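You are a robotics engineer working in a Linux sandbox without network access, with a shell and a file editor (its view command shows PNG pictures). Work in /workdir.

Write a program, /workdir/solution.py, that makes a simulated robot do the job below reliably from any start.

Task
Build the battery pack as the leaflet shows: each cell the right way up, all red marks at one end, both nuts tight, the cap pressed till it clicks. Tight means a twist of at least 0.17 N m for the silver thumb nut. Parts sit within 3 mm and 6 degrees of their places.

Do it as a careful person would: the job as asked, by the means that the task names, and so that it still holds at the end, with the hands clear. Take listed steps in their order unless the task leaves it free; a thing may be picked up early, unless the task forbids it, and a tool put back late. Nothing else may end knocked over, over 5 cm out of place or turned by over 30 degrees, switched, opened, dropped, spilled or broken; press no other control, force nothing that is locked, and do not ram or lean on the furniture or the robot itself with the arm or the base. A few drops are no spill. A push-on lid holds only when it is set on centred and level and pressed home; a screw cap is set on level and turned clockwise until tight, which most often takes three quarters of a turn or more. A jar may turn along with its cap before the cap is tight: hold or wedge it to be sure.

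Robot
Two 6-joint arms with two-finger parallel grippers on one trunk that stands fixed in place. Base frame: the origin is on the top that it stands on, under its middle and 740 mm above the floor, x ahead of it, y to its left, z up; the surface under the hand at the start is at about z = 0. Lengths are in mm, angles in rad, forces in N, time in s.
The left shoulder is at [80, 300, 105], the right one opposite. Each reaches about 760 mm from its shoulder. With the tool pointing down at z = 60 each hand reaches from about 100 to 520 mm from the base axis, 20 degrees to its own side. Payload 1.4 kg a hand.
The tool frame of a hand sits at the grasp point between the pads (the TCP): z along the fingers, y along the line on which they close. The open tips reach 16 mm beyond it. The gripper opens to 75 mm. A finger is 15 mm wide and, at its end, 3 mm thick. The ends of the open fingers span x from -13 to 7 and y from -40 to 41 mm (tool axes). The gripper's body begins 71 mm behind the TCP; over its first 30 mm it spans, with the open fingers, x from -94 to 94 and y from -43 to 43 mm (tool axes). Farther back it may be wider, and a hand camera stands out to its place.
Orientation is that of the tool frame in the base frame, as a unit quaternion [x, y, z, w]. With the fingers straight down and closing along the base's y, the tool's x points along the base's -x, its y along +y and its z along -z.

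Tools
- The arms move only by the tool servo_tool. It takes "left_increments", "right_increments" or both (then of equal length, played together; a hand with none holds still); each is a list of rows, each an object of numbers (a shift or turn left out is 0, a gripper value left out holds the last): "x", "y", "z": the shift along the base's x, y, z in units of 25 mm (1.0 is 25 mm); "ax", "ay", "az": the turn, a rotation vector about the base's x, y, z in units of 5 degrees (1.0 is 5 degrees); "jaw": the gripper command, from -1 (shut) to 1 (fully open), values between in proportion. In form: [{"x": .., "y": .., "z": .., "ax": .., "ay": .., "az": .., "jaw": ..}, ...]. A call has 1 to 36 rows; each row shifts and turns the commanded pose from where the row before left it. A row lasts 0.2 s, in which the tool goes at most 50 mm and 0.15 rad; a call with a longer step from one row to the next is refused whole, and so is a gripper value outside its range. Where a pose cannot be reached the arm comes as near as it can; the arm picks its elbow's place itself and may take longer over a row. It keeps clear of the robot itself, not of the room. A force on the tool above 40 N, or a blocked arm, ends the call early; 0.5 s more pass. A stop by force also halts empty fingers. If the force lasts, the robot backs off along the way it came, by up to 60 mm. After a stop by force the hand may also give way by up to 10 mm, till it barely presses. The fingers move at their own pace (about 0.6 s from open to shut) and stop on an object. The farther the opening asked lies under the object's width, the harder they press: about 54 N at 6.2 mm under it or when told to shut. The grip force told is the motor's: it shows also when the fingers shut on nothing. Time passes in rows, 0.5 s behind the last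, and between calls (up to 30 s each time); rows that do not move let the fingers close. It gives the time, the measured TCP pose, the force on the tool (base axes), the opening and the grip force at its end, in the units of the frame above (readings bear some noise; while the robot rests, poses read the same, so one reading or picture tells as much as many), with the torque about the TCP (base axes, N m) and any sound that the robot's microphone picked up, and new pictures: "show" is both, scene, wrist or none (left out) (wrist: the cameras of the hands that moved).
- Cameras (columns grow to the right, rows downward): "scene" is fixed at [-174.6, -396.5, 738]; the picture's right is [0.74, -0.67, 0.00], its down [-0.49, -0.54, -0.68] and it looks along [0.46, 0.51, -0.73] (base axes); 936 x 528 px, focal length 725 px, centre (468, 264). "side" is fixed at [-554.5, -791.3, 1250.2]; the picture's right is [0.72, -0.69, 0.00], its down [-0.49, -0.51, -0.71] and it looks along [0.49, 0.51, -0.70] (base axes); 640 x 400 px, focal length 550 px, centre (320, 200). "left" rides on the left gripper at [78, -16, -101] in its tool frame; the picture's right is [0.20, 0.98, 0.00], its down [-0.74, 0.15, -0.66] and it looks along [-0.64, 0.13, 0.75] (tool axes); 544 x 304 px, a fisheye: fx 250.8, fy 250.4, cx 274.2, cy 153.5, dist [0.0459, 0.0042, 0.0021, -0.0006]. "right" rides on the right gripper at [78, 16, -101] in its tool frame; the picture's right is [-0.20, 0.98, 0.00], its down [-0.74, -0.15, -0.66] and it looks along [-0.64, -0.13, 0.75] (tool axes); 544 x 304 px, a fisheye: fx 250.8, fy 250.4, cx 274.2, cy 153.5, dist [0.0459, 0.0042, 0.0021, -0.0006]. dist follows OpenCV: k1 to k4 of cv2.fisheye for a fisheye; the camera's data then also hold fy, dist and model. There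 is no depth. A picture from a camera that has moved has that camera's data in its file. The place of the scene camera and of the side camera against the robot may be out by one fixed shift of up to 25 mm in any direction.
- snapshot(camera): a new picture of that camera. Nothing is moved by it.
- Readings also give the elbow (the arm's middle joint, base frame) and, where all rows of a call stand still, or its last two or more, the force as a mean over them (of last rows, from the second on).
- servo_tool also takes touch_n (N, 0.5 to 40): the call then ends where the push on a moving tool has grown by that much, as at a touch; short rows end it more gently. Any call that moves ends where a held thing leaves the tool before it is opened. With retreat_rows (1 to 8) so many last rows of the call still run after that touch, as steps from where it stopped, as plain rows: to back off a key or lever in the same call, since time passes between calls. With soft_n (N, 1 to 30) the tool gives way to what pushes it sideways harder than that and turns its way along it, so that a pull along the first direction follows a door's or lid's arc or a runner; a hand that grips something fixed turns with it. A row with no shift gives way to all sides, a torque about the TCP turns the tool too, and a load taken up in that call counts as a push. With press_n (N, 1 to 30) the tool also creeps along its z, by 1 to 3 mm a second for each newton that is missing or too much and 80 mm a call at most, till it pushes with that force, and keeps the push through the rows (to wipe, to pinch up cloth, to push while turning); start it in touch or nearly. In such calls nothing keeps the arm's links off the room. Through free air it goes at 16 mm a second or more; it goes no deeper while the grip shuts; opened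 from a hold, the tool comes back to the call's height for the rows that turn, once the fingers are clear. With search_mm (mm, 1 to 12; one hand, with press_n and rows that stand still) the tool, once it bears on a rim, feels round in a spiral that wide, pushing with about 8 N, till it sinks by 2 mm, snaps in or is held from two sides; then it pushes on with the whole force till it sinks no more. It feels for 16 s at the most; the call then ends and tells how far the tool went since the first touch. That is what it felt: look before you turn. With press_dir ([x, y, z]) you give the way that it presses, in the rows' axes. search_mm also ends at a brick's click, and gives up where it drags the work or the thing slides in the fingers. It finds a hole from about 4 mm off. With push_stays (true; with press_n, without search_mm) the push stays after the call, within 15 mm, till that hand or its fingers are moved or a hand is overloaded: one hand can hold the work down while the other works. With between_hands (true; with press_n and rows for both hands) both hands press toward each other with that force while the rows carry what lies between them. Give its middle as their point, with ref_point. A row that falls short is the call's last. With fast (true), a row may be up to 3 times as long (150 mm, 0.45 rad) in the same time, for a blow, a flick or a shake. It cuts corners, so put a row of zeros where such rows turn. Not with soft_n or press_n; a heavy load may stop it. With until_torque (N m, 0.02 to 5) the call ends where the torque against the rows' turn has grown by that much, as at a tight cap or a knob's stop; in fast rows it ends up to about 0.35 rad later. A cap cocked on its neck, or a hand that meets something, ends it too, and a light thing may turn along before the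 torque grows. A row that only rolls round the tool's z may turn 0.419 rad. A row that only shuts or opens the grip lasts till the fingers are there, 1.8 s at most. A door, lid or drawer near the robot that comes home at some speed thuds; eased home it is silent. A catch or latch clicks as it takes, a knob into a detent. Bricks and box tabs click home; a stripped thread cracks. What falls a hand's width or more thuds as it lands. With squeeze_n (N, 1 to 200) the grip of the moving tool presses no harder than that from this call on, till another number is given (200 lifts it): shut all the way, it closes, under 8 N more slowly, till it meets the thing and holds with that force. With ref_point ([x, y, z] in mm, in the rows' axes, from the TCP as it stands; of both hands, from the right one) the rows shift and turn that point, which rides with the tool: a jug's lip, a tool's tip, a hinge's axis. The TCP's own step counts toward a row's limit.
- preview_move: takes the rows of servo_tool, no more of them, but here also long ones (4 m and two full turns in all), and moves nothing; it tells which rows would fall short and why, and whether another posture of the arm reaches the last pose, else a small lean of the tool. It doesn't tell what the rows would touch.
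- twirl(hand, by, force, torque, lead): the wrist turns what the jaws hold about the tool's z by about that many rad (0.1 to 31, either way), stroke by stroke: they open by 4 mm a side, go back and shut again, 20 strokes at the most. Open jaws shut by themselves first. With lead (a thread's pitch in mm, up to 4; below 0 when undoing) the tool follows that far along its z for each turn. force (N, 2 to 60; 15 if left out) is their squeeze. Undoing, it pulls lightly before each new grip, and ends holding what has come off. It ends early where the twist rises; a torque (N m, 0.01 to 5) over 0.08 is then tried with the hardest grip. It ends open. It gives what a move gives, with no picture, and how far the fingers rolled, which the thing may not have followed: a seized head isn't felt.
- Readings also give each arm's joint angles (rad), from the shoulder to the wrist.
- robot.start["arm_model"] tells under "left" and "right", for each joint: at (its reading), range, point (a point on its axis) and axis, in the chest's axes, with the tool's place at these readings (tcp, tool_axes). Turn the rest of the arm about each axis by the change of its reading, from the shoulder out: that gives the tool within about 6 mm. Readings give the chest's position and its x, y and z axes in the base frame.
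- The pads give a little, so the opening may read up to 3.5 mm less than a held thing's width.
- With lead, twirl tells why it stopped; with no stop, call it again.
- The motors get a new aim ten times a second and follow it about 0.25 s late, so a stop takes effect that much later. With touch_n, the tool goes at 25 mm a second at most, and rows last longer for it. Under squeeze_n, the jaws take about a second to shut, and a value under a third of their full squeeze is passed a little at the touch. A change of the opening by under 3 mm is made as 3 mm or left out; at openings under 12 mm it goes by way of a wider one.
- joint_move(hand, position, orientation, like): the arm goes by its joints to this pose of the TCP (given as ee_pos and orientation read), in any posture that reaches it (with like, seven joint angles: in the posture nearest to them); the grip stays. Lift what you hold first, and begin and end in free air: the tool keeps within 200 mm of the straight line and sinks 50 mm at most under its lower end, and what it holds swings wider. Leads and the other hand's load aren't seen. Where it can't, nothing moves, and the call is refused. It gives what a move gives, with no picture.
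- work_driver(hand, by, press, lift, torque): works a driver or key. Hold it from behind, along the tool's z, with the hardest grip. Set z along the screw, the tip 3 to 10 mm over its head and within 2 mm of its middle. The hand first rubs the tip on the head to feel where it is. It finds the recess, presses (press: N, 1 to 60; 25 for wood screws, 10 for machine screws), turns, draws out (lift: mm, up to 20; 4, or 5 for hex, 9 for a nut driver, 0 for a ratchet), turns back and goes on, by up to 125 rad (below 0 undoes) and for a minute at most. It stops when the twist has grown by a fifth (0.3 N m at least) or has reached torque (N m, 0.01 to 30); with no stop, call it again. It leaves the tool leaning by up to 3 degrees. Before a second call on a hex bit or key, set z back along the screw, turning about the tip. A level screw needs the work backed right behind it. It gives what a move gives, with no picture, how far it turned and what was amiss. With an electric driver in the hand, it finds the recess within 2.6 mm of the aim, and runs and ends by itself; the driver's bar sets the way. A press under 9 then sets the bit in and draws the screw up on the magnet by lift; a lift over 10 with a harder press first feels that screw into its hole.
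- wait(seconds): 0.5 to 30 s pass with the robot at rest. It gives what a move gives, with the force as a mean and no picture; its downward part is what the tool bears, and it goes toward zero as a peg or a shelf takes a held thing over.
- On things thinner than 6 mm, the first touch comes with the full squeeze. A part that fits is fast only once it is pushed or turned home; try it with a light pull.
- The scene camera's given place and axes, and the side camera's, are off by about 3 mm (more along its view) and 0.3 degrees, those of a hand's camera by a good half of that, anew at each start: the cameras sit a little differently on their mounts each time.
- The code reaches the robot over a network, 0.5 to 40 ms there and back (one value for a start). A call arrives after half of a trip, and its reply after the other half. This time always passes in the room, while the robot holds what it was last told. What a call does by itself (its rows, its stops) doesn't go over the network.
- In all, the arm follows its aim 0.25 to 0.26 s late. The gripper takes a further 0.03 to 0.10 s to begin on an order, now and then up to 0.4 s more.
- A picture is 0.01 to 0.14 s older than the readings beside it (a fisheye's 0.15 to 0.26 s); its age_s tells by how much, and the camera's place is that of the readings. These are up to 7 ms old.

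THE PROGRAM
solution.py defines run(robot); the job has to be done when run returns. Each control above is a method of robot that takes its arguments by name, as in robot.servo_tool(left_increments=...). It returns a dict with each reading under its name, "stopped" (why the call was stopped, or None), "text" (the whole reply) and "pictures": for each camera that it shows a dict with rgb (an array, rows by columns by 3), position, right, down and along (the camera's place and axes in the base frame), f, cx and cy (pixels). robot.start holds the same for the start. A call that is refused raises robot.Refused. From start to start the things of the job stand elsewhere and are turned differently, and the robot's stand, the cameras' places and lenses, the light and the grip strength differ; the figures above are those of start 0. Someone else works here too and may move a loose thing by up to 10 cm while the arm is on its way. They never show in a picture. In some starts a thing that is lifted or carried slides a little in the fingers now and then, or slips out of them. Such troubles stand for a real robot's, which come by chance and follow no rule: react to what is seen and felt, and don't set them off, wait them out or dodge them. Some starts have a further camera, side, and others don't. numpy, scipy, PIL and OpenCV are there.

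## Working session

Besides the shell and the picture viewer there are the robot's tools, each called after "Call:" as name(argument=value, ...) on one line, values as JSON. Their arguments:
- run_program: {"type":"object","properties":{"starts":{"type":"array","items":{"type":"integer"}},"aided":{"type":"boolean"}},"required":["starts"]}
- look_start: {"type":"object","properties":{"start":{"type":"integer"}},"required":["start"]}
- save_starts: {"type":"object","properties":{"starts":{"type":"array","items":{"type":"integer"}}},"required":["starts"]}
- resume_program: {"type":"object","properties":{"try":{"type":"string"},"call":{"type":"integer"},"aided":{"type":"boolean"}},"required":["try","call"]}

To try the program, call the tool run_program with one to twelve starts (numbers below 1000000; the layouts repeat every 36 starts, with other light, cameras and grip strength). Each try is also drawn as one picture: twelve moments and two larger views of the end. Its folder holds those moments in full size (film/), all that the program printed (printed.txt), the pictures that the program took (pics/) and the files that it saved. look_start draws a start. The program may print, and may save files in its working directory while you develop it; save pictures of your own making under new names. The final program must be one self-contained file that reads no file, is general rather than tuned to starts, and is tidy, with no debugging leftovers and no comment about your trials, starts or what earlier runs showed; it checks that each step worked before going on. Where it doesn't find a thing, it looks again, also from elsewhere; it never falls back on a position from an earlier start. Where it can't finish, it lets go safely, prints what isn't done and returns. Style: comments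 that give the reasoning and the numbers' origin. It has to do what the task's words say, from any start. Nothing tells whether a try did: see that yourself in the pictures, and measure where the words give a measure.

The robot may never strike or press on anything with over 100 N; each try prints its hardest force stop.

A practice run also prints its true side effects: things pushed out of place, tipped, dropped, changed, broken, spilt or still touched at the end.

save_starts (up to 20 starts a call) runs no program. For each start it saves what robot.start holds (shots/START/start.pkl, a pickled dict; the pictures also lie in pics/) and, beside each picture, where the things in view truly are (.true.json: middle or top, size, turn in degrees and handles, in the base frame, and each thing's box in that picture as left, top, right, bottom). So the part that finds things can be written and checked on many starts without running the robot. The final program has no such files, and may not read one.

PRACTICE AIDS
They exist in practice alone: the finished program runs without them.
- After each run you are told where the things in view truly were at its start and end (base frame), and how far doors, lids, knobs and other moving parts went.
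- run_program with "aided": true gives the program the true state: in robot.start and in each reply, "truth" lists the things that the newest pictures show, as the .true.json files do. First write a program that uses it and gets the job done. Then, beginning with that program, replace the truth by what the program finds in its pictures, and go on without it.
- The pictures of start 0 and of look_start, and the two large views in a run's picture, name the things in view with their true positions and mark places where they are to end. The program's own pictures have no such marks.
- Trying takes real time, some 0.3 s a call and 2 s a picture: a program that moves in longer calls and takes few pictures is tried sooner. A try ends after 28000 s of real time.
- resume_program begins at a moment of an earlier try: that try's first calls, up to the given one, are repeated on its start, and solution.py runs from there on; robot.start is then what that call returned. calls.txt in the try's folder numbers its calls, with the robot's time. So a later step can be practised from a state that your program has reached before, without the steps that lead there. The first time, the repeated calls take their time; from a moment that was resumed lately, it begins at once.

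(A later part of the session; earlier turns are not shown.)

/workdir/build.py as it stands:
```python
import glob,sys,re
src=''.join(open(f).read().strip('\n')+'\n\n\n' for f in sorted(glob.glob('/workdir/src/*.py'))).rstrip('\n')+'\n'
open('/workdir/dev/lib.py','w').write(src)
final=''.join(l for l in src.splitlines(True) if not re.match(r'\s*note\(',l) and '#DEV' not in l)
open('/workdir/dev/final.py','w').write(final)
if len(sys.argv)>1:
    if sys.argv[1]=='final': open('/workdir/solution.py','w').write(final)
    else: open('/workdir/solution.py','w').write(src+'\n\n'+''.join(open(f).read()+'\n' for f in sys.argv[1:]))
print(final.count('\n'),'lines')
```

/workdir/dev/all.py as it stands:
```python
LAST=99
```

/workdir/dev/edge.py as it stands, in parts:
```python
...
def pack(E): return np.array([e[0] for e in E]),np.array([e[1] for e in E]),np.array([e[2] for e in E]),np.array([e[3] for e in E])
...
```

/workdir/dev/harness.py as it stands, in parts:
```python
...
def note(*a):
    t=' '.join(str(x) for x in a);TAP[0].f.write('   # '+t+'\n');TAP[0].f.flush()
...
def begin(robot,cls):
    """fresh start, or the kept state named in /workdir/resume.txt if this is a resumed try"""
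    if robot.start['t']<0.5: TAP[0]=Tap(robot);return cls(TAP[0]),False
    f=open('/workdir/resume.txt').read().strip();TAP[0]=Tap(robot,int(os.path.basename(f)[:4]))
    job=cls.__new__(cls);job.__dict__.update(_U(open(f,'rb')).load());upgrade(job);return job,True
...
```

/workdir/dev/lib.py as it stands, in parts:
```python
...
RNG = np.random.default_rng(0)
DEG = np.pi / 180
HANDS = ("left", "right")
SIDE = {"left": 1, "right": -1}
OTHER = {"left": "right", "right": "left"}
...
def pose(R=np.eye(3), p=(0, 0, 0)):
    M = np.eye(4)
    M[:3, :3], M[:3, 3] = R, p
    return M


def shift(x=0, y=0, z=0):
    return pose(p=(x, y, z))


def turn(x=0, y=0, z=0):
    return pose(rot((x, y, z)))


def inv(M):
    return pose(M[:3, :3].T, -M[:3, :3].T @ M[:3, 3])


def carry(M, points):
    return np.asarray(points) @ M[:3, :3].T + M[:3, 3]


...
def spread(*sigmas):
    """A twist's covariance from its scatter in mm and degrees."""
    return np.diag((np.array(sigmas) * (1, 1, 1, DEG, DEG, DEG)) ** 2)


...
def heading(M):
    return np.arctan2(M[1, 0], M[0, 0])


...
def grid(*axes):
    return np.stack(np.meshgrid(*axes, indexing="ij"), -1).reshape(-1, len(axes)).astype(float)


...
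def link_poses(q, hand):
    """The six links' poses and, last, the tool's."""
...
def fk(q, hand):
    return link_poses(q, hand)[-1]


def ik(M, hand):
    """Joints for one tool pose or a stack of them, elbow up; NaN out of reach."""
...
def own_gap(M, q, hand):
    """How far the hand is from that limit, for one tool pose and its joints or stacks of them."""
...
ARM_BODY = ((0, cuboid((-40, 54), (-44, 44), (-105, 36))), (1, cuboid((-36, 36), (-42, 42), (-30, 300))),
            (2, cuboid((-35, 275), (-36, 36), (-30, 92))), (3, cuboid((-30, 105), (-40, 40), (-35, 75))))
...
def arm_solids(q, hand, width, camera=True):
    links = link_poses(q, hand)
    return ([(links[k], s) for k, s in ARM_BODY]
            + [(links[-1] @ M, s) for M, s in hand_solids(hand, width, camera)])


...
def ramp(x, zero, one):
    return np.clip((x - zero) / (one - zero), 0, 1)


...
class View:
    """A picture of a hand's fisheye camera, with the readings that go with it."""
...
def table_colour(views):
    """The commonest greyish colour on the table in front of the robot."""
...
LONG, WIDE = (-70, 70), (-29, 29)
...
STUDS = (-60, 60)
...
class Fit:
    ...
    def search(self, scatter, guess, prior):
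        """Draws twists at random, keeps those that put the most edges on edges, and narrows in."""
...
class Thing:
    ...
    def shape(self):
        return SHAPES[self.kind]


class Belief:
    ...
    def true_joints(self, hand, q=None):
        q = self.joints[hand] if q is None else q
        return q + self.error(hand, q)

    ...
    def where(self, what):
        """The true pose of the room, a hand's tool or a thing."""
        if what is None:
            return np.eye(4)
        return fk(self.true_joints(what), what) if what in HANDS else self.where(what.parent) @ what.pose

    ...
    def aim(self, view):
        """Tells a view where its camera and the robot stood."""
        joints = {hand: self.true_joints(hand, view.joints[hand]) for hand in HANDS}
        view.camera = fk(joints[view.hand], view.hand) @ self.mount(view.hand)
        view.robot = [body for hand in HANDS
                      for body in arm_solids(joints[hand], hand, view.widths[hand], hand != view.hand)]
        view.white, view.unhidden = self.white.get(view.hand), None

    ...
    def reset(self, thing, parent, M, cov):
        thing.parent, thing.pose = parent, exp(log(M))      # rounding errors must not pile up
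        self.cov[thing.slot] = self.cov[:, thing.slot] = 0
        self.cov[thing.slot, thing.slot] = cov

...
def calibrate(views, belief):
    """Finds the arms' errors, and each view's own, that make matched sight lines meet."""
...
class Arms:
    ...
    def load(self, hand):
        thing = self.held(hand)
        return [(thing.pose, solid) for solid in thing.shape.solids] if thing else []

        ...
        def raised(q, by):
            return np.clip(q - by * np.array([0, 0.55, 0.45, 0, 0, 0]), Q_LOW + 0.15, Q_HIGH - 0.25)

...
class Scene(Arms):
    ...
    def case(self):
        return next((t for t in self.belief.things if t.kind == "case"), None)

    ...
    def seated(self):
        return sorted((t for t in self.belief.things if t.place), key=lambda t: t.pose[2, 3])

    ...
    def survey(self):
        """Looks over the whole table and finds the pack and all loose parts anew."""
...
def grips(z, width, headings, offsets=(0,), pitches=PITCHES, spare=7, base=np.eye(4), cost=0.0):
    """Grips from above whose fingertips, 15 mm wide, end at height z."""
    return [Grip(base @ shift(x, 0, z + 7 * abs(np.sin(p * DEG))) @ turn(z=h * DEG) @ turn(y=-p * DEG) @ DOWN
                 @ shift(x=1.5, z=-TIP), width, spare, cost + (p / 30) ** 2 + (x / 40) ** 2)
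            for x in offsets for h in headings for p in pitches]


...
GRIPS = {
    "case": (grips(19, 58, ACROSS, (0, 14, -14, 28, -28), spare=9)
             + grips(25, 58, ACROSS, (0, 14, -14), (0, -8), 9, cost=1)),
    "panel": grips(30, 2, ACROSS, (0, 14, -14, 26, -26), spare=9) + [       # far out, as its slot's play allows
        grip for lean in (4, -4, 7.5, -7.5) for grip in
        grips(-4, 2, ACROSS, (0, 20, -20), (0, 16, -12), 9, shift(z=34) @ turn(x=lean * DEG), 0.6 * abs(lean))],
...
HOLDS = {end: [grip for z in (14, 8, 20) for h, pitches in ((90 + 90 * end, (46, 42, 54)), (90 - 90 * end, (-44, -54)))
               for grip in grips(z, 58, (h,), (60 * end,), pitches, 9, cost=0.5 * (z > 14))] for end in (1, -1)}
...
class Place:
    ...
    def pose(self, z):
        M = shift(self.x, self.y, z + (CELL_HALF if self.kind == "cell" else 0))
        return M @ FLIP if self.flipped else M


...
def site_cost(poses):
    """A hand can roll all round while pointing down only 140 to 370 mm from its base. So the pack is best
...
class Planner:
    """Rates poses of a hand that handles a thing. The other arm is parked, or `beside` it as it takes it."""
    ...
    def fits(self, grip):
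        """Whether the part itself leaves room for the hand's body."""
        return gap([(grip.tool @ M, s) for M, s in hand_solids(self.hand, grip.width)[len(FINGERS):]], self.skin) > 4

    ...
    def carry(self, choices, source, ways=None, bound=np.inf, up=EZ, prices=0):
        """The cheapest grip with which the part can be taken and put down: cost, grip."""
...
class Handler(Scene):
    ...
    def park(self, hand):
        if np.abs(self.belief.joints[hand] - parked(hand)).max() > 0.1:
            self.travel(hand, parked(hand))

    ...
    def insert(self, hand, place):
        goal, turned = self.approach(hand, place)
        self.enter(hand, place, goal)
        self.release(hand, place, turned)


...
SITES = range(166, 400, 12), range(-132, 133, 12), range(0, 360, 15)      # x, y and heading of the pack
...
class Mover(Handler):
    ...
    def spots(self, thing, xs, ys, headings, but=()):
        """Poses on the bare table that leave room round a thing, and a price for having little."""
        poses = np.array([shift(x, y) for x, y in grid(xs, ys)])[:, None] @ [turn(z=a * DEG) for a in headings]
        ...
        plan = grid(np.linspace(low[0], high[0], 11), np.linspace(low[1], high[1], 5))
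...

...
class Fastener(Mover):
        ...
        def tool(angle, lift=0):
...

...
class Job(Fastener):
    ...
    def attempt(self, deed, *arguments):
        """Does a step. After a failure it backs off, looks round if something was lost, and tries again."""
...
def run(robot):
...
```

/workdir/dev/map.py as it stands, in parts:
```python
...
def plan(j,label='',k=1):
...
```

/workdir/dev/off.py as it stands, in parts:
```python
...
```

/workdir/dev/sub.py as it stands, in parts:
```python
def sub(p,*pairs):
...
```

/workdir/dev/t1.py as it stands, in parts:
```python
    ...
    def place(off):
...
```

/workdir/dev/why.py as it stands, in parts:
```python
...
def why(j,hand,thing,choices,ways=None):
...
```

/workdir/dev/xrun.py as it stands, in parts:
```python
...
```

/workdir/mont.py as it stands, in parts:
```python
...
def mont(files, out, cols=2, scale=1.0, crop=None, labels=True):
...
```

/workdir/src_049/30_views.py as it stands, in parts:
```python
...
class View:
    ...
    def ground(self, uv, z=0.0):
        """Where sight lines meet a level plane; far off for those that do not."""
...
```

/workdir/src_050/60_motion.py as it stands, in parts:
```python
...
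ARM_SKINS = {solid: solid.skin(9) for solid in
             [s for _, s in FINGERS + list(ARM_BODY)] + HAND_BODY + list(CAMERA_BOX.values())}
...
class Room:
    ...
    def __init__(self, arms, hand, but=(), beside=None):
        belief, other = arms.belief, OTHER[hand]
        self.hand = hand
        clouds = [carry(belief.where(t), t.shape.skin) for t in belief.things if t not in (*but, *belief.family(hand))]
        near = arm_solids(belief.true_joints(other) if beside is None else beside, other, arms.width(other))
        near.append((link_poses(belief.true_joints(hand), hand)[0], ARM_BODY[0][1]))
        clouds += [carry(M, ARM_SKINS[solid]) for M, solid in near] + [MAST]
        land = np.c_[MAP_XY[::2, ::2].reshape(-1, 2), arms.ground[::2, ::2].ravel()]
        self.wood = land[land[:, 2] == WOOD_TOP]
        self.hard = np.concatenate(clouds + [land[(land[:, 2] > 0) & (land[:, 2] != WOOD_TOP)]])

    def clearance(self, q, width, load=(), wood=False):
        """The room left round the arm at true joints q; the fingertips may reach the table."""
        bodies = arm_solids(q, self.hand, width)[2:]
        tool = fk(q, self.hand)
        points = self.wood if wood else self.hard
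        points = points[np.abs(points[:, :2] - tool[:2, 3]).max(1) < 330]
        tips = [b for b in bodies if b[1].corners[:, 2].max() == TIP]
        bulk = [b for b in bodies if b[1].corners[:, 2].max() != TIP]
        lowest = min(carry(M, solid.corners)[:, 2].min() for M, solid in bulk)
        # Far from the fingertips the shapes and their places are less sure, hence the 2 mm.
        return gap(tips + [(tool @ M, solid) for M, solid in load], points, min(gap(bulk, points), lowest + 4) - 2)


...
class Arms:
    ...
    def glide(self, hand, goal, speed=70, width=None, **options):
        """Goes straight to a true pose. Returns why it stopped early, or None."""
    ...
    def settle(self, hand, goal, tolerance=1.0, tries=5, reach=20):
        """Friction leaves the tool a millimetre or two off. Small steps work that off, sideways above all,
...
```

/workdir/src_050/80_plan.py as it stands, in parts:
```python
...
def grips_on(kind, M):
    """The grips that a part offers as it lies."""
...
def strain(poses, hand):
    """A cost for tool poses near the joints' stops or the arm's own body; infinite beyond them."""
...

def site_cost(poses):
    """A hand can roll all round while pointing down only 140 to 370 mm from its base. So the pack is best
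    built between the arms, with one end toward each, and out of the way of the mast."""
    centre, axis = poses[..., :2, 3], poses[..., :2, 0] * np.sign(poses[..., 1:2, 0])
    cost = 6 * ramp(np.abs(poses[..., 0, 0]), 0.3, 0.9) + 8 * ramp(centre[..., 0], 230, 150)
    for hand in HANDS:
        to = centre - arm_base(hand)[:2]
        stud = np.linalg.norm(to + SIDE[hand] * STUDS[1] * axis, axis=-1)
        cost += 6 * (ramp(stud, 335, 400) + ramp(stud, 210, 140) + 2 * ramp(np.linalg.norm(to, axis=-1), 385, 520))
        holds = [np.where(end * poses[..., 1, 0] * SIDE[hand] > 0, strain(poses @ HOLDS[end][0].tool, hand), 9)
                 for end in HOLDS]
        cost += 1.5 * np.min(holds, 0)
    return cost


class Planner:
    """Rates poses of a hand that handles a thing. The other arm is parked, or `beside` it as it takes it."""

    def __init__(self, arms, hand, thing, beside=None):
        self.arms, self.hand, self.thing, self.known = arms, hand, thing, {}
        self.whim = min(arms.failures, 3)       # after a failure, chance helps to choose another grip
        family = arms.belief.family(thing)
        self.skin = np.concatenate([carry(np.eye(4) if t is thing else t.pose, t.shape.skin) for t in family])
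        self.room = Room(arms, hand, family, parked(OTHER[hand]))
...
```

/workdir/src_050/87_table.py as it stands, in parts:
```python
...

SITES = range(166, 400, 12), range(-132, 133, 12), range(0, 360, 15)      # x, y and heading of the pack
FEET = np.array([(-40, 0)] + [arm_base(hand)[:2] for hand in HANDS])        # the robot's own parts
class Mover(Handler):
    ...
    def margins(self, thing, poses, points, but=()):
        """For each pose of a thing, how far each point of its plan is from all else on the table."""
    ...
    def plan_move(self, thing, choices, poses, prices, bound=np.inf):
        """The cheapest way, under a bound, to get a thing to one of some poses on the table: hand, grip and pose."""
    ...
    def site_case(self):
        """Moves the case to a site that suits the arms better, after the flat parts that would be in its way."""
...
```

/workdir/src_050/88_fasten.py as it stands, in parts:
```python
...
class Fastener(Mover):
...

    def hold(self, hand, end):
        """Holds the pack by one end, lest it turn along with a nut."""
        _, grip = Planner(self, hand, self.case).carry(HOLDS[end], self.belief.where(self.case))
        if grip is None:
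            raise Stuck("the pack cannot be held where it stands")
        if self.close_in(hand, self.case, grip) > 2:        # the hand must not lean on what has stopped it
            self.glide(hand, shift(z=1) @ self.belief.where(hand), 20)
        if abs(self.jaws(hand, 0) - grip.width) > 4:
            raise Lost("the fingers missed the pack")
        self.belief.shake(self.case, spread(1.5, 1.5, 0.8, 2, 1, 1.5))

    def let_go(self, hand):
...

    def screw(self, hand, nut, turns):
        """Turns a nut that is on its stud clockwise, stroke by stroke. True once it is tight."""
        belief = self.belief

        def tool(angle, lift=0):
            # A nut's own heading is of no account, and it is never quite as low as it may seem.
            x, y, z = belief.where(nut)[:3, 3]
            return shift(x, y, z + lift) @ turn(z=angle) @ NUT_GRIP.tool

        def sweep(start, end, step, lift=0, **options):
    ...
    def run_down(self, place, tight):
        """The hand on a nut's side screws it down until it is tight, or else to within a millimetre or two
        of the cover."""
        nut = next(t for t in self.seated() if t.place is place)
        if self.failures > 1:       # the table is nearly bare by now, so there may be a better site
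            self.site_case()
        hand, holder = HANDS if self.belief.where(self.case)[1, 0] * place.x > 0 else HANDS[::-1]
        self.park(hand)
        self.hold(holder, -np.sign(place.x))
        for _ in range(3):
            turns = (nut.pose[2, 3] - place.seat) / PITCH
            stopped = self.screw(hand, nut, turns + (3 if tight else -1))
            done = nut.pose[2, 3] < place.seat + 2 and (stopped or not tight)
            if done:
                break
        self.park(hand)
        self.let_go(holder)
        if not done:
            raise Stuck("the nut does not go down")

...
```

View /workdir/v/a.png

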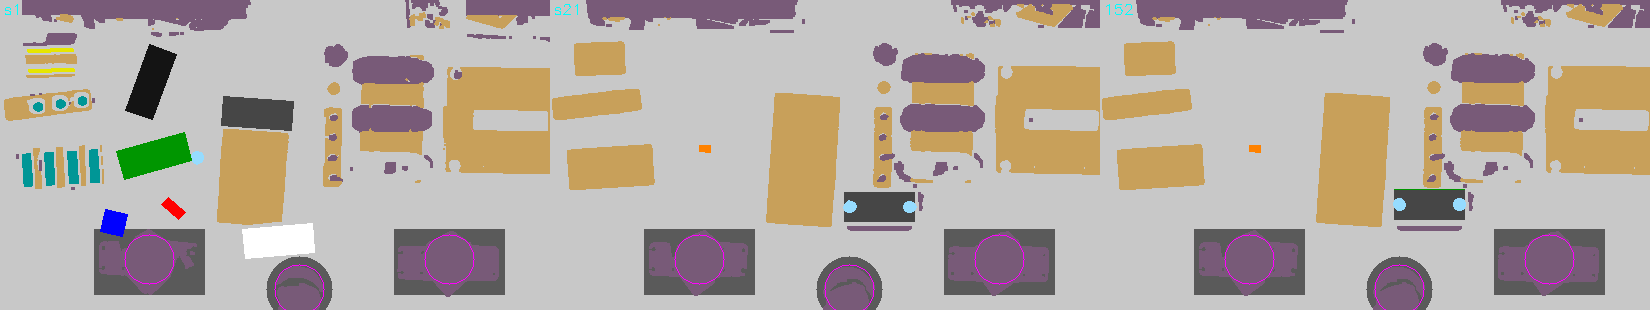

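Call:
save_starts(starts=[152])

```text
shots/152: start.pkl, pics/000_scene.true.json, pics/000_right.true.json, pics/000_left.true.json, pics/000_side.true.json
```

```bash
cd /workdir && ls runs/051_start152/pics | sort -n | head -48 | tr '\n' ' '; ls runs/051_start152/pics | sort -n | tail -8; cat runs/051_start152/printed.txt
```

```text
000_left.json 000_left.png 000_right.json 000_right.png 000_scene.json 000_scene.png 000_side.json 000_side.png 004_left.json 004_left.png 004_right.json 004_right.png 006_left.json 006_left.png 006_right.json 006_right.png 009_left.json 009_left.png 009_right.json 009_right.png 011_left.json 011_left.png 011_right.json 011_right.png 014_left.json 014_left.png 014_right.json 014_right.png 018_left.json 018_left.png 018_right.json 018_right.png 020_left.json 020_left.png 020_right.json 020_right.png 023_left.json 023_left.png 023_right.json 023_right.png 025_left.json 025_left.png 025_right.json 025_right.png 028_left.json 028_left.png 028_right.json 028_right.png 1561_left.json
1561_left.png
1563_left.json
1563_left.png
1569_left.json
1569_left.png
1574_left.json
1574_left.png
1265 s: the pack cannot be held where it stands
1265 s: the pack cannot be held where it stands
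1265 s: the pack cannot be held where it stands
1265 s: the pack cannot be held where it stands
1265 s: the pack cannot be held where it stands
1265 s: the pack cannot be held where it stands
Stopped, as the pack cannot be held where it stands. Not done:
  tighten the second nut
  tighten the first nut
  put in the cap at x -12, y 0 of the case
```

```bash
cd /workdir && cat > dev/refinal.py <<'EOF'
"""first survey of a final-build run, replayed offline"""
import sys;sys.path[:0]=['/workdir/dev','/workdir']
from why import *
from map import plan
class R: Refused=RuntimeError
def first(run):
    r=R();r.start=pickle.load(open(f"/workdir/shots/{run.split('start')[1]}/start.pkl",'rb'));j=Job(r);views=[]
    nums=sorted({int(f.split('/')[-1].split('_')[0]) for f in glob.glob(f'/workdir/runs/{run}/pics/*.png')})[1:11]
    for n in nums:
        P={h:json.load(open(f'/workdir/runs/{run}/pics/{n:03d}_{h}.json')) for h in HANDS};q={}
        for h,p in P.items():
            u,_,vt=np.linalg.svd(np.array([p[x] for x in('right','down','along')]).T);q[h]=ik(pose(u@vt,p['position'])@inv(j.belief.mounts[h]),h)
        for h,p in P.items():
            v=View.__new__(View);v.hand=h;v.rgb=cv2.imread(f'/workdir/runs/{run}/pics/{n:03d}_{h}.png')[...,::-1].copy();v.focal=np.array([p['f'],p['fy']]);v.centre=np.array([p['cx'],p['cy']]);v.dist=np.array(p['dist']);v.size=np.array(v.rgb.shape[1::-1]);v.joints=q;v.widths=dict.fromkeys(HANDS,0);v.camera=v.robot=v.white=v.unhidden=None;j.belief.aim(v);views.append(v)
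    j.belief.white={h:table_colour([v for v in views if v.hand==h]) for h in HANDS};calibrate(views,j.belief)
    j.look_round=lambda:views;j.survey();del j.look_round;return j
if __name__=='__main__':
    j=first(sys.argv[1]);pickle.dump((j.ground,j.bare,j.raised and [c for c in j.raised.values()]),open('/workdir/v/ground.pkl','wb'));mont([cv2.resize(plan(j)[100:310,200:450],None,fx=3,fy=3,interpolation=0)],'/workdir/v/a.png',1,1)
EOF
./py dev/refinal.py 051_start152 && cat > /tmp/t.py <<'EOF'
import sys;sys.path[:0]=['/workdir/dev','/workdir']
from why import *
j=load('047_start80/keep/*_s21.pkl');b=j.belief
j.ground,j.bare,_=pickle.load(open('/workdir/v/ground.pkl','rb'))
j.case.pose=shift(170,-60)@turn(z=90*DEG)
why(j,'right',j.case,HOLDS[-1]);print([Planner(j,h,j.case).carry(HOLDS[e],j.case.pose)[0] for h,e in(('right',-1),('left',1))])
EOF
./py /tmp/t.py
```

```text
right
  15
  of
  15
  p46 [-73.   0.  29.] x-0.7 jr0.28 own28 fitsTrue clr6 at[ 124. -273.   15.]
  p42 [-72.   0.  30.] x-0.7 jr0.32 own28 fitsFalse clr6 at[ 124. -273.   22.]
  p54 [-74.   0.  28.] x-0.6 jr0.20 own31 fitsTrue clr-8 at[ 116. -277.  141.]
  p44 [-70.   0.  31.] x0.7 jr0.13 own26 fitsTrue clr-23 at[ 115. -304.  141.]
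  p54 [-72.   0.  30.] x0.6 jr0.07 own28 fitsTrue clr-34 at[ 112. -293.  141.]
  p46 [-73.   0.  23.] x-0.7 jr0.26 own29 fitsFalse clr2 at[ 124. -273.  141.]
  p42 [-72.   0.  24.] x-0.7 jr0.30 own28 fitsFalse clr6 at[ 124. -273.   15.]
  p54 [-74.   0.  22.] x-0.6 jr0.18 own33 fitsTrue clr-12 at[ 110. -275.  141.]
  p44 [-70.   0.  25.] x0.7 jr0.11 own27 fitsTrue clr-26 at[ 109. -280.  141.]
  p54 [-72.   0.  24.] x0.6 jr0.06 own28 fitsTrue clr-35 at[ 110. -299.  141.]
  p46 [-73.   0.  35.] x-0.7 jr0.30 own27 fitsTrue clr6 at[ 124. -273.   15.]
  p42 [-72.   0.  36.] x-0.7 jr0.34 own28 fitsTrue clr6 at[ 124. -273.   30.]
[np.float64(4.676559636857404), np.float64(5.9447803155823795)]
```

View /workdir/v/a.png

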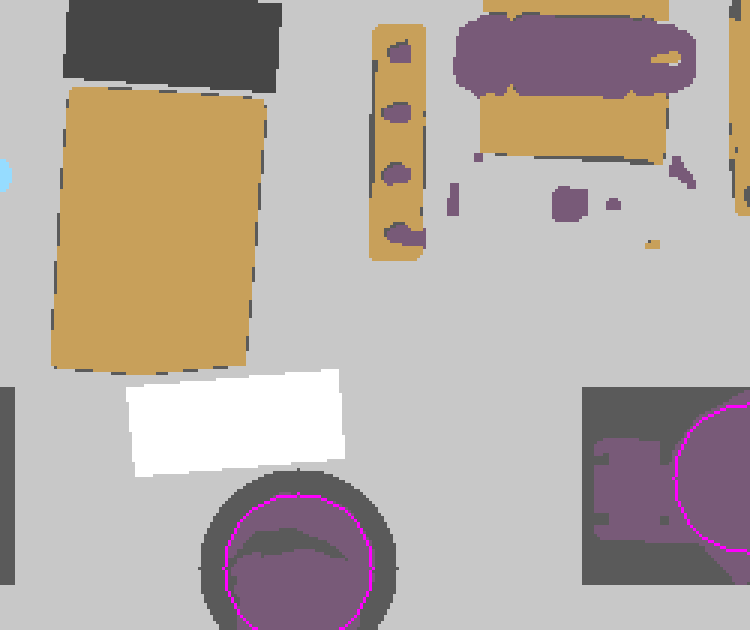

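```bash
cd /workdir && cat > /tmp/t.py <<'EOF'
import sys;sys.path[:0]=['/workdir/dev','/workdir']
from why import *
j=load('047_start80/keep/*_s21.pkl');b=j.belief
j.ground,j.bare,_=pickle.load(open('/workdir/v/ground.pkl','rb'))
print([(t.kind,t.pose[:3,3].round(1)) for t in j.seated()[-3:]])
for a in (86,90,94):
  for y in (-72,-66,-60,-54,-48):
    out=[]
    for x in (158,162,166,170,174):
        j.case.pose=shift(x,y)@turn(z=a*DEG);out.append(Planner(j,'right',j.case).carry(HOLDS[-1],j.case.pose)[0])
    print(a,y,np.round(out,1))
j.case.pose=shift(170,-60)@turn(z=90*DEG)
for h in HANDS:
    P=Planner(j,h,j.case);print(h,[(round(np.arccos(np.clip(-g.tool[2,2],-1,1))/DEG),g.tool[:3,3].round().tolist(),round(g.tool[0,0],1)) for g in GRIPS['case'] if P.fits(g)]);print(P.carry(GRIPS['case'],j.case.pose)[0])
poses,prices=j.spots(j.case,*SITES);t=prices+site_cost(poses)
for i in np.argsort(t)[:14]: print(poses[i,:2,3],round(heading(poses[i])/DEG),prices[i].round(1),t[i].round(1))
EOF
./py /tmp/t.py; grep -n "preview" runs/047_start80/trace.txt | awk '{$1="";$2="";print}' | cut -c1-110 | sed 's/[0-9]\+/N/g' | sort | uniq -c | sort -rn | head; grep -n -A12 "STEP 21" runs/047_start80/trace.txt | cut -c1-200
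```

```text
[('cover', array([-0. ,  0. , 84.4])), ('nut', array([-60.1,   0. ,  94.1])), ('nut', array([60.,  0., 99.]))]
86 -72 [inf inf inf inf inf]
86 -66 [inf inf inf inf inf]
86 -60 [inf inf inf inf inf]
86 -54 [inf inf inf inf inf]
86 -48 [inf inf inf inf inf]
90 -72 [inf inf 6.3 4.7 4.6]
90 -66 [inf inf 6.2 4.7 4.6]
90 -60 [inf inf 6.2 4.7 4.6]
90 -54 [inf inf 6.2 4.7 4.6]
90 -48 [inf inf 6.2 4.7 4.6]
94 -72 [4.6 4.6 4.6 4.6 4.6]
94 -66 [4.6 4.6 4.6 4.6 4.6]
94 -60 [4.6 4.6 4.6 4.6 4.6]
94 -54 [4.6 4.6 4.6 4.6 4.6]
94 -48 [4.6 4.6 4.6 4.6 4.6]
left []
inf
right []
inf
[166. -60.] -90 2.7 9.2
[166. -60.] 90 2.7 9.2
[166. -72.] 90 2.7 10.2
[166. -72.] -90 2.7 10.2
[166. -84.] -75 2.5 11.3
[166. -84.] 105 2.5 11.3
[166. -84.] 90 2.7 12.6
[166. -84.] -90 2.7 12.6
[166. -96.] -75 2.0 13.7
[166. -96.] 105 2.0 13.7
[166. -96.] 120 2.0 14.8
[166. -96.] -60 2.0 14.8
[166. -96.] 90 2.7 15.6
[166. -96.] -90 2.7 15.6
     22   every row is in reach
      5   right hand would fall short: row N, N, N, N, N, N (row N: the arm would meet the other arm; short by N.N
      5   left hand would fall short: row N, N, N, N (row N: the arm would meet the robot's body; short by N.N mm 
      3   left hand would fall short: row N, N (row N: the arm would meet the robot's body; short by N.N mm and N.
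      2   left hand would fall short: row N, N, N (row N: the arm would meet the robot's body; short by N.N mm and N
      1   right hand would fall short: row N, N, N, N, N, N, N, N (row N: the arm would meet the other arm; short b
      1   left hand would fall short: row N, N, N, N (row N: the arm would meet the robot's body; short by N.N mm a
      1   left hand would fall short: row N (row N: the arm would meet the robot's body; short by N.N mm and N.N rad
1250:   # STEP 21 tighten the second nut
1251-754 t1244.1 attempt>run_down>park>travel n18  l[265.3, 349.1, 235.1] F[1, -1, 2] w32.5  
1252-755 preview every row is in reach
1253-756 preview every row is in reach
1254-757 preview every row is in reach
1255-758 t1253.6 attempt>run_down>hold>close_in>travel n30  r[174.9, -128.0, 75.3] F[1, 0, 2] w74.5  
1256-759 t1254.3 attempt>run_down>hold>close_in>see>look n1 {'show': 'wrist'} r[174.8, -128.0, 75.2] F[1, 0, 1] w74.5  
1257-   # fit254 r case q0.61 n173 ok d[-0.8, 0.9, -1.0] [0.2, -0.0, 0.1] sd[1.1, 1.4, 1.3]
1258-760 t1255.3 attempt>run_down>hold>close_in>glide n2  r[175.0, -128.3, 53.5] F[-1, 1, 2] w74.5  
1259-761 t1256.0 attempt>run_down>hold>close_in>see>look n1 {'show': 'wrist'} r[174.6, -128.0, 53.4] F[0, 0, 0] w74.5  
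1260-   # fit255 r case q0.67 n166 ok d[-0.4, 0.8, -0.4] [0.3, 0.2, 0.0] sd[0.9, 0.8, 0.9]
1261-762 t1257.2 attempt>run_down>hold>close_in>glide n3  r[174.5, -128.8, 35.7] F[-1, 1, 1] w74.5  
1262-763 t1258.0 attempt>run_down>hold>close_in>settle n1  r[175.0, -127.3, 34.8] F[0, 0, 0] w74.5  
```

```bash
cd /workdir && cat > /tmp/e.py <<'EOF'
import sys;sys.path.insert(0,'/workdir/dev')
from sub import *
sub('60_motion.py',
("        near.append((link_poses(belief.true_joints(hand), hand)[0], ARM_BODY[0][1]))\n",""),
("""        bodies = arm_solids(q, self.hand, width)[2:]
        tool = fk(q, self.hand)
        points = self.wood if wood else self.hard
        points = points[np.abs(points[:, :2] - tool[:2, 3]).max(1) < 330]
""","""        (base, shoulder), _, *bodies = arm_solids(q, self.hand, width)
        tool = fk(q, self.hand)
        points = self.wood if wood else self.hard
        points = np.r_[points[np.abs(points[:, :2] - tool[:2, 3]).max(1) < 330], carry(base, ARM_SKINS[shoulder])]
"""))
EOF
./py /tmp/e.py && python3 build.py && cat > /tmp/t.py <<'EOF'
import sys;sys.path[:0]=['/workdir/dev','/workdir']
from why import *
j=load('047_start80/keep/*_s21.pkl');b=j.belief
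j.ground,j.bare,_=pickle.load(open('/workdir/v/ground.pkl','rb'))
for a in (78,82,86,90,94,100):
  for y in (-66,):
    out=[]
    for x in (154,158,162,166,170,174):
        j.case.pose=shift(x,y)@turn(z=a*DEG);out+=[Planner(j,h,j.case).carry(HOLDS[e],j.case.pose)[0] for h,e in(('right',-1),('left',1))]
    print(a,y,np.round(out[::2],1),np.round(out[1::2],1))
j.case.pose=shift(166,-60)@turn(z=84*DEG)
ch=[g for z in(20,24) for g in grips(z,58,(0,),(-60,),(30,34,38,42,46),9)]
why(j,'right',j.case,ch)
EOF
./py /tmp/t.py
```

```text
2616 lines
78 -66 [inf inf inf inf inf inf] [6. 6. 6. 6. 6. 6.]
82 -66 [inf inf inf inf inf inf] [6. 6. 6. 6. 6. 6.]
86 -66 [inf inf inf inf inf inf] [5.9 6.  6.  6.  6.  6. ]
90 -66 [inf inf inf 8.6 5.5 4.9] [5.6 5.6 5.6 5.6 5.6 5.6]
94 -66 [7.3 4.8 4.6 4.6 4.6 4.6] [5.8 5.9 6.  6.  6.  6. ]
100 -66 [4.6 4.6 4.6 4.6 4.6 4.6] [5.1 5.6 5.9 5.9 5.9 5.9]
right
  10
  of
  10
  p30 [-69.   0.  37.] x-0.9 jr0.44 own11 fitsFalse clr-5 at[  84. -280.   60.]
  p34 [-70.   0.  36.] x-0.8 jr0.39 own8 fitsFalse clr-7 at[  88. -280.   53.]
  p38 [-71.   0.  36.] x-0.8 jr0.34 own7 fitsFalse clr-8 at[  92. -276.   40.]
  p42 [-72.   0.  36.] x-0.7 jr0.29 own4 fitsTrue clr-10 at[  96. -272.   28.]
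  p46 [-73.   0.  35.] x-0.7 jr0.25 own3 fitsTrue clr-9 at[ 100. -296.   45.]
  p30 [-69.   0.  41.] x-0.9 jr0.46 own11 fitsFalse clr-5 at[  80. -292.   82.]
  p34 [-70.   0.  40.] x-0.8 jr0.41 own8 fitsTrue clr-7 at[  88. -280.   53.]
  p38 [-71.   0.  40.] x-0.8 jr0.36 own6 fitsTrue clr-8 at[  88. -300.   73.]
  p42 [-72.   0.  40.] x-0.7 jr0.31 own5 fitsTrue clr-10 at[  92. -300.   66.]
  p46 [-73.   0.  39.] x-0.7 jr0.26 own3 fitsTrue clr-10 at[  96. -296.   53.]
```

```bash
cd /workdir && cp src_050/60_motion.py src/60_motion.py && cat > /tmp/e.py <<'EOF'
import sys;sys.path.insert(0,'/workdir/dev')
from sub import *
sub('80_plan.py',
("""        holds = [np.where(end * poses[..., 1, 0] * SIDE[hand] > 0, strain(poses @ HOLDS[end][0].tool, hand), 9)
                 for end in HOLDS]
        cost += 1.5 * np.min(holds, 0)
""","""        # Each hand has to hold its end, well clear of its own base even if the pack comes to stand 4 degrees askew.
        mine = np.where(poses[..., 1:2, :1] * SIDE[hand] > 0, HOLDS[1][0].tool, HOLDS[-1][0].tool)
        holds = np.array([poses @ turn(z=a * DEG) @ mine for a in (0, 4, -4)])
        cost += 1.5 * np.minimum(strain(holds[0], hand), 9)
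        cost += 5 * ramp(own_gap(holds, ik(holds, hand), hand).min(0), 32, 5)
"""))
sub('87_table.py',
("SITES = range(166, 400, 12), range(-132, 133, 12), range(0, 360, 15)      # x, y and heading of the pack",
 "SITES = range(166, 400, 12), range(-132, 133, 12), np.arange(0, 360, 7.5)       # x, y and heading of the pack"))
sub('88_fasten.py',
('''    def hold(self, hand, end):
        """Holds the pack by one end, lest it turn along with a nut."""
        _, grip = Planner(self, hand, self.case).carry(HOLDS[end], self.belief.where(self.case))
''','''    def end_grip(self, hand, end, M):
        """The best grip on one end of the pack, were it to stand at M, or None."""
        return Planner(self, hand, self.case).carry(HOLDS[end], M)[1]

    def hold(self, hand, end):
        """Holds the pack by one end, lest it turn along with a nut."""
        grip = self.end_grip(hand, end, self.belief.where(self.case))
'''),
('''    def screw(self, hand, nut, turns):
''','''    def swivel(self, hand, end):
        """The nuts leave a hand no room to lift the pack. So it is slid, by the end that can be held, to the best
        pose close by where the other end can be held as well."""
        belief, now, moves = self.belief, self.belief.where(self.case), grid(*[np.arange(-24, 25, 4)] * 3)
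        poses = np.array([shift(x, y) @ now @ turn(z=a * DEG) for x, y, a in moves])
        least = self.margins(self.case, poses, grid(np.linspace(*LONG, 11), np.linspace(*WIDE, 5))).min(1)
        prices = site_cost(poses) + 8 * ramp(least, 10, 0) + np.linalg.norm(moves, axis=1) / 20
        for goal in poses[np.argsort(prices + RNG.uniform(0, self.failures / 2, len(poses)))[:12]]:
            if self.end_grip(OTHER[hand], -end, goal) and self.end_grip(hand, end, goal):
                self.park(OTHER[hand])
                self.hold(hand, end)
                grip = inv(belief.where(self.case)) @ belief.where(hand)
                self.glide(hand, goal @ grip, 15)
                self.settle(hand, goal @ grip, 3, 8, STUDS[1])
                self.glide(hand, belief.where(hand))        # so that the arm does not spring on as it lets go
                belief.reset(self.case, None, belief.where(hand) @ inv(grip), spread(3, 3, 2, 2, 2, 3))
                return self.let_go(hand)

    def screw(self, hand, nut, turns):
'''),
('''        if self.failures > 1:       # the table is nearly bare by now, so there may be a better site
            self.site_case()
        hand, holder = HANDS if self.belief.where(self.case)[1, 0] * place.x > 0 else HANDS[::-1]
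        self.park(hand)
        self.hold(holder, -np.sign(place.x))
''','''        M, end = self.belief.where(self.case), np.sign(place.x)
        hand, holder = HANDS if M[1, 0] * end > 0 else HANDS[::-1]
        if self.failures > 2 or self.failures and not self.end_grip(holder, -end, M):
            self.swivel(hand, end)
        self.park(hand)
        self.hold(holder, -end)
'''))
EOF
./py /tmp/e.py && python3 build.py && cat > dev/sites.py <<'EOF'
import sys;sys.path[:0]=['/workdir/dev','/workdir']
from off import *
import re
seen={}
for f in sorted(glob.glob('/workdir/runs/0[45]*/keep/*_s1.pkl')):
    seen[int(re.search(r'start(\d+)',f).group(1))%36]=f[len('/workdir/runs/'):]
src=open('/workdir/src_050/80_plan.py').read();ns=dict(vars(lib));exec(src[src.index('def site_cost'):src.index('class Planner')],ns);old=ns['site_cost'];new=lib.site_cost
for L,f in sorted(seen.items()):
    out=[]
    for fn,hs in((old,range(0,360,15)),(new,np.arange(0,360,7.5))):
        j=load(f);lib.site_cost=fn;lib.SITES=lib.SITES[:2]+(hs,);got=[];t=time.time()
        def aside(th,site=None): got.append(th.kind);j.belief.things.remove(th) if th in j.belief.things else 0;j.raised.pop(th,0);return False
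        def rel(th,poses,prices,bound=np.inf):
            got.append(j.plan_move(th,grips_on('case',j.belief.where(th)),poses,prices,bound)[2])
        j.put_aside=aside;j.relocate=rel;j.failures=0;j.site_case()
        M=got[-1] if got and got[-1] is not None else j.belief.where(j.case)
        out.append(f"{M[:2,3].round()} {heading(M)/DEG:5.0f} c{new(M):.1f} aside{len(got)-1} {time.time()-t:.0f}s")
    print(L,*out,sep=' | ',flush=True)
EOF
./py dev/sites.py
```

```text
2642 lines
0 | [226.  12.]    90 c0.4 aside2 4s | [226.  12.]    98 c0.4 aside2 4s
1 | [238.  12.]    90 c0.0 aside1 4s | [238.  12.]    82 c0.0 aside1 4s
2 | [262. -24.]    90 c0.0 aside3 3s | [262. -24.]    90 c0.0 aside3 3s
3 | [214. -36.]  -105 c2.0 aside1 5s | [226. -48.]   -98 c0.6 aside3 5s
4 | [286.   0.]   -90 c0.0 aside0 4s | [286.   0.]   -90 c0.0 aside0 5s
5 | [238. -36.]   -90 c0.0 aside3 3s | [250. -36.]   -98 c0.6 aside2 3s
6 | [137.  67.]    80 c10.5 aside-1 0s | [166.   0.]    98 c6.4 aside1 4s
7 | [254.  17.]   -86 c0.0 aside-1 0s | [254.  17.]   -86 c0.0 aside-1 1s
8 | [166. -60.]    90 c8.8 aside1 0s | [166. -60.]    98 c6.4 aside1 0s
9 | [262. -24.]   105 c0.0 aside0 5s | [262. -24.]   105 c0.0 aside0 5s
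10 | [304.  -9.]   -90 c2.2 aside-1 0s | [304.  -9.]   -90 c2.2 aside-1 0s
11 | [226.  48.]   -90 c0.5 aside2 3s | [226.  48.]   -90 c0.5 aside2 4s
12 | [250. -12.]   -90 c0.0 aside1 6s | [238. -12.]   -98 c0.0 aside1 6s
13 | [238.  36.]   -90 c0.0 aside2 2s | [238.  36.]   -83 c0.0 aside2 2s
14 | [304. -12.]   -90 c2.4 aside-1 0s | [304. -12.]   -90 c2.4 aside-1 0s
15 | [298.   0.]   -75 c1.4 aside1 3s | [298.   0.]   -75 c1.4 aside1 3s
16 | [226.  48.]   -90 c0.5 aside2 1s | [226.  48.]   -83 c0.6 aside2 1s
17 | [274. -84.]   -75 c9.2 aside0 4s | [274. -84.]   -75 c9.2 aside0 4s
18 | [286. -12.]   -90 c0.3 aside1 2s | [286. -12.]   -83 c0.0 aside1 3s
19 | [238.  36.]    90 c0.0 aside2 4s | [238.  36.]    90 c0.0 aside2 4s
20 | [238. -12.]   -90 c0.0 aside2 3s | [238. -12.]   -90 c0.0 aside2 3s
21 | [250. -36.]   -90 c0.1 aside2 3s | [250. -36.]   -90 c0.1 aside2 3s
22 | [202. -48.]   105 c2.8 aside1 2s | [202. -60.]   112 c3.8 aside1 2s
23 | [262.  36.]  -105 c0.6 aside2 1s | [262.  36.]  -105 c0.6 aside2 2s
24 | [274.  12.]    90 c0.0 aside1 2s | [274.  12.]    82 c0.0 aside0 3s
25 | [226.  48.]   -90 c0.5 aside1 1s | [226.  48.]   -83 c0.6 aside1 1s
26 | [238. -36.]   105 c0.0 aside2 2s | [238. -36.]    82 c0.0 aside2 3s
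27 | [298.   0.]   -90 c0.6 aside1 2s | [298.   0.]   -90 c0.6 aside1 3s
28 | [238.  36.]  -105 c0.0 aside2 2s | [238.  36.]  -105 c0.0 aside2 3s
29 | [247.  -7.]   -98 c0.0 aside-1 0s | [247.  -7.]   -98 c0.0 aside-1 0s
30 | [274. -12.]   105 c0.0 aside2 3s | [274.  12.]    82 c0.0 aside1 4s
31 | [250.  36.]    90 c0.1 aside0 4s | [250.  36.]    90 c0.1 aside0 4s
32 | [238. -36.]   105 c0.0 aside1 8s | [238. -36.]   105 c0.0 aside1 9s
33 | [298. -36.]   -75 c4.3 aside1 3s | [286.  12.]   -83 c0.9 aside1 5s
34 | [250. -36.]   -75 c0.1 aside2 10s | [250. -36.]   -83 c0.1 aside2 11s
35 | [166. -60.]   -75 c6.4 aside2 4s | [166. -60.]   -75 c6.4 aside2 4s
```

```bash
cd /workdir && cat > dev/xswivel.py <<'EOF'
_run=run
def run(robot):
    job,res=begin(robot,Job);JOB[0]=job
    def show(w):
        M=job.belief.where(job.case);print(w,job.reply['t'],M[:3,3],round(heading(M)/DEG,1),round(float(site_cost(M)),1))
    show('before');job.failures=1
    _g=job.glide
    def g(hand,goal,*a,**k):
        note('goal',goal[:3,3],round(heading(goal)/DEG,1));r=_g(hand,goal,*a,**k);W=job.belief.where(hand);note('got',W[:3,3],round(heading(W)/DEG,1));return r
    job.glide=g
    job.swivel('left',1);show('after');del job.glide
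    steps=job.steps()
    for s in steps[job.step:]:
        note('STEP',s[0]);job.attempt(*s[1:]);show(s[0])
    job.attempt(job.finish)
EOF
ls $PWD/runs/047_start80/keep/0753_s21.pkl > resume.txt && python3 build.py dev/harness.py dev/xrun.py dev/all.py dev/xswivel.py && cat resume.txt
```

```text
2642 lines
/workdir/runs/047_start80/keep/0753_s21.pkl
```

Call:
resume_program(try="047_start80", call=753)

```text
start 80: the program ran to its end; ended at 1698 s after 217 calls; force stops 0; side effects: none; picture: runs/053_start80/film.png
truly, at the start (base frame, mm): cell case middle [416.0, 300.0, 51.0], turned 161.0 degrees; teal cell middle [208.0, 654.0, 33.0], turned 37.0 degrees; teal cell middle [364.0, 526.0, 39.0], turned -82.0 degrees; teal cell middle [236.0, 546.0, 15.0], turned -86.0 degrees; teal cell middle [239.0, 502.0, 15.0], turned -86.0 degrees; teal cell middle [370.0, 481.0, 39.0], turned -82.0 degrees; teal cell middle [375.0, 437.0, 39.0], turned -82.0 degrees; teal cell middle [243.0, 454.0, 15.0], turned -86.0 degrees; teal cell middle [246.0, 412.0, 15.0], turned -86.0 degrees; yellow side panel middle [438.0, 500.0, 31.0], turned -87.0 degrees; yellow side panel middle [478.0, 502.0, 31.0], turned -87.0 degrees; white cell frame middle [102.0, 39.0, 8.0], turned 96.0 degrees; red contact plate middle [164.0, 252.0, 6.0], turned 139.0 degrees; blue bridge plate middle [133.0, 371.0, 6.0], turned 78.0 degrees; black contact plate middle [477.0, 624.0, 6.0], turned -112.0 degrees; green balance board middle [269.0, 292.0, 16.0], turned 107.0 degrees
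truly, at the end (base frame, mm): cell case middle [170.0, -50.0, 51.0], turned 95.0 degrees; teal cell middle [161.0, -86.0, 37.0], turned -19.0 degrees; teal cell middle [158.0, -39.0, 36.0], turned 176.0 degrees; teal cell middle [155.0, -15.0, 36.0], turned -75.0 degrees; teal cell middle [159.0, -62.0, 36.0], turned 130.0 degrees; teal cell middle [181.0, -37.0, 36.0], turned 116.0 degrees; teal cell middle [185.0, -85.0, 36.0], turned 41.0 degrees; teal cell middle [183.0, -60.0, 36.0], turned 131.0 degrees; teal cell middle [179.0, -13.0, 36.0], turned 15.0 degrees; yellow side panel middle [145.0, -53.0, 37.0], turned 95.0 degrees; yellow side panel middle [196.0, -48.0, 37.0], turned 95.0 degrees; white cell frame middle [170.0, -50.0, 68.0], turned -85.0 degrees; red contact plate middle [174.0, -85.0, 75.0], turned -85.0 degrees; blue bridge plate middle [171.0, -51.0, 75.0], turned -85.0 degrees; black contact plate middle [168.0, -14.0, 75.0], turned 96.0 degrees; green balance board middle [170.0, -50.0, 84.0], turned 95.0 degrees
before 1239.6 [165.26 -60.82   0.03] 90.0 9.1
after 1262.5 [163.79 -50.82  -0.  ] 89.6 9.0
1262 s: the pack cannot be held where it stands
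tighten the second nut 1550.2 [165.29 -49.06   0.  ] 94.0 6.5
tighten the first nut 1646.1 [165.36 -48.8   -0.02] 94.0 6.5
put in the cap at x -12, y 0 of the case 1690.1 [165.2  -49.31  -0.  ] 93.6 6.5
```

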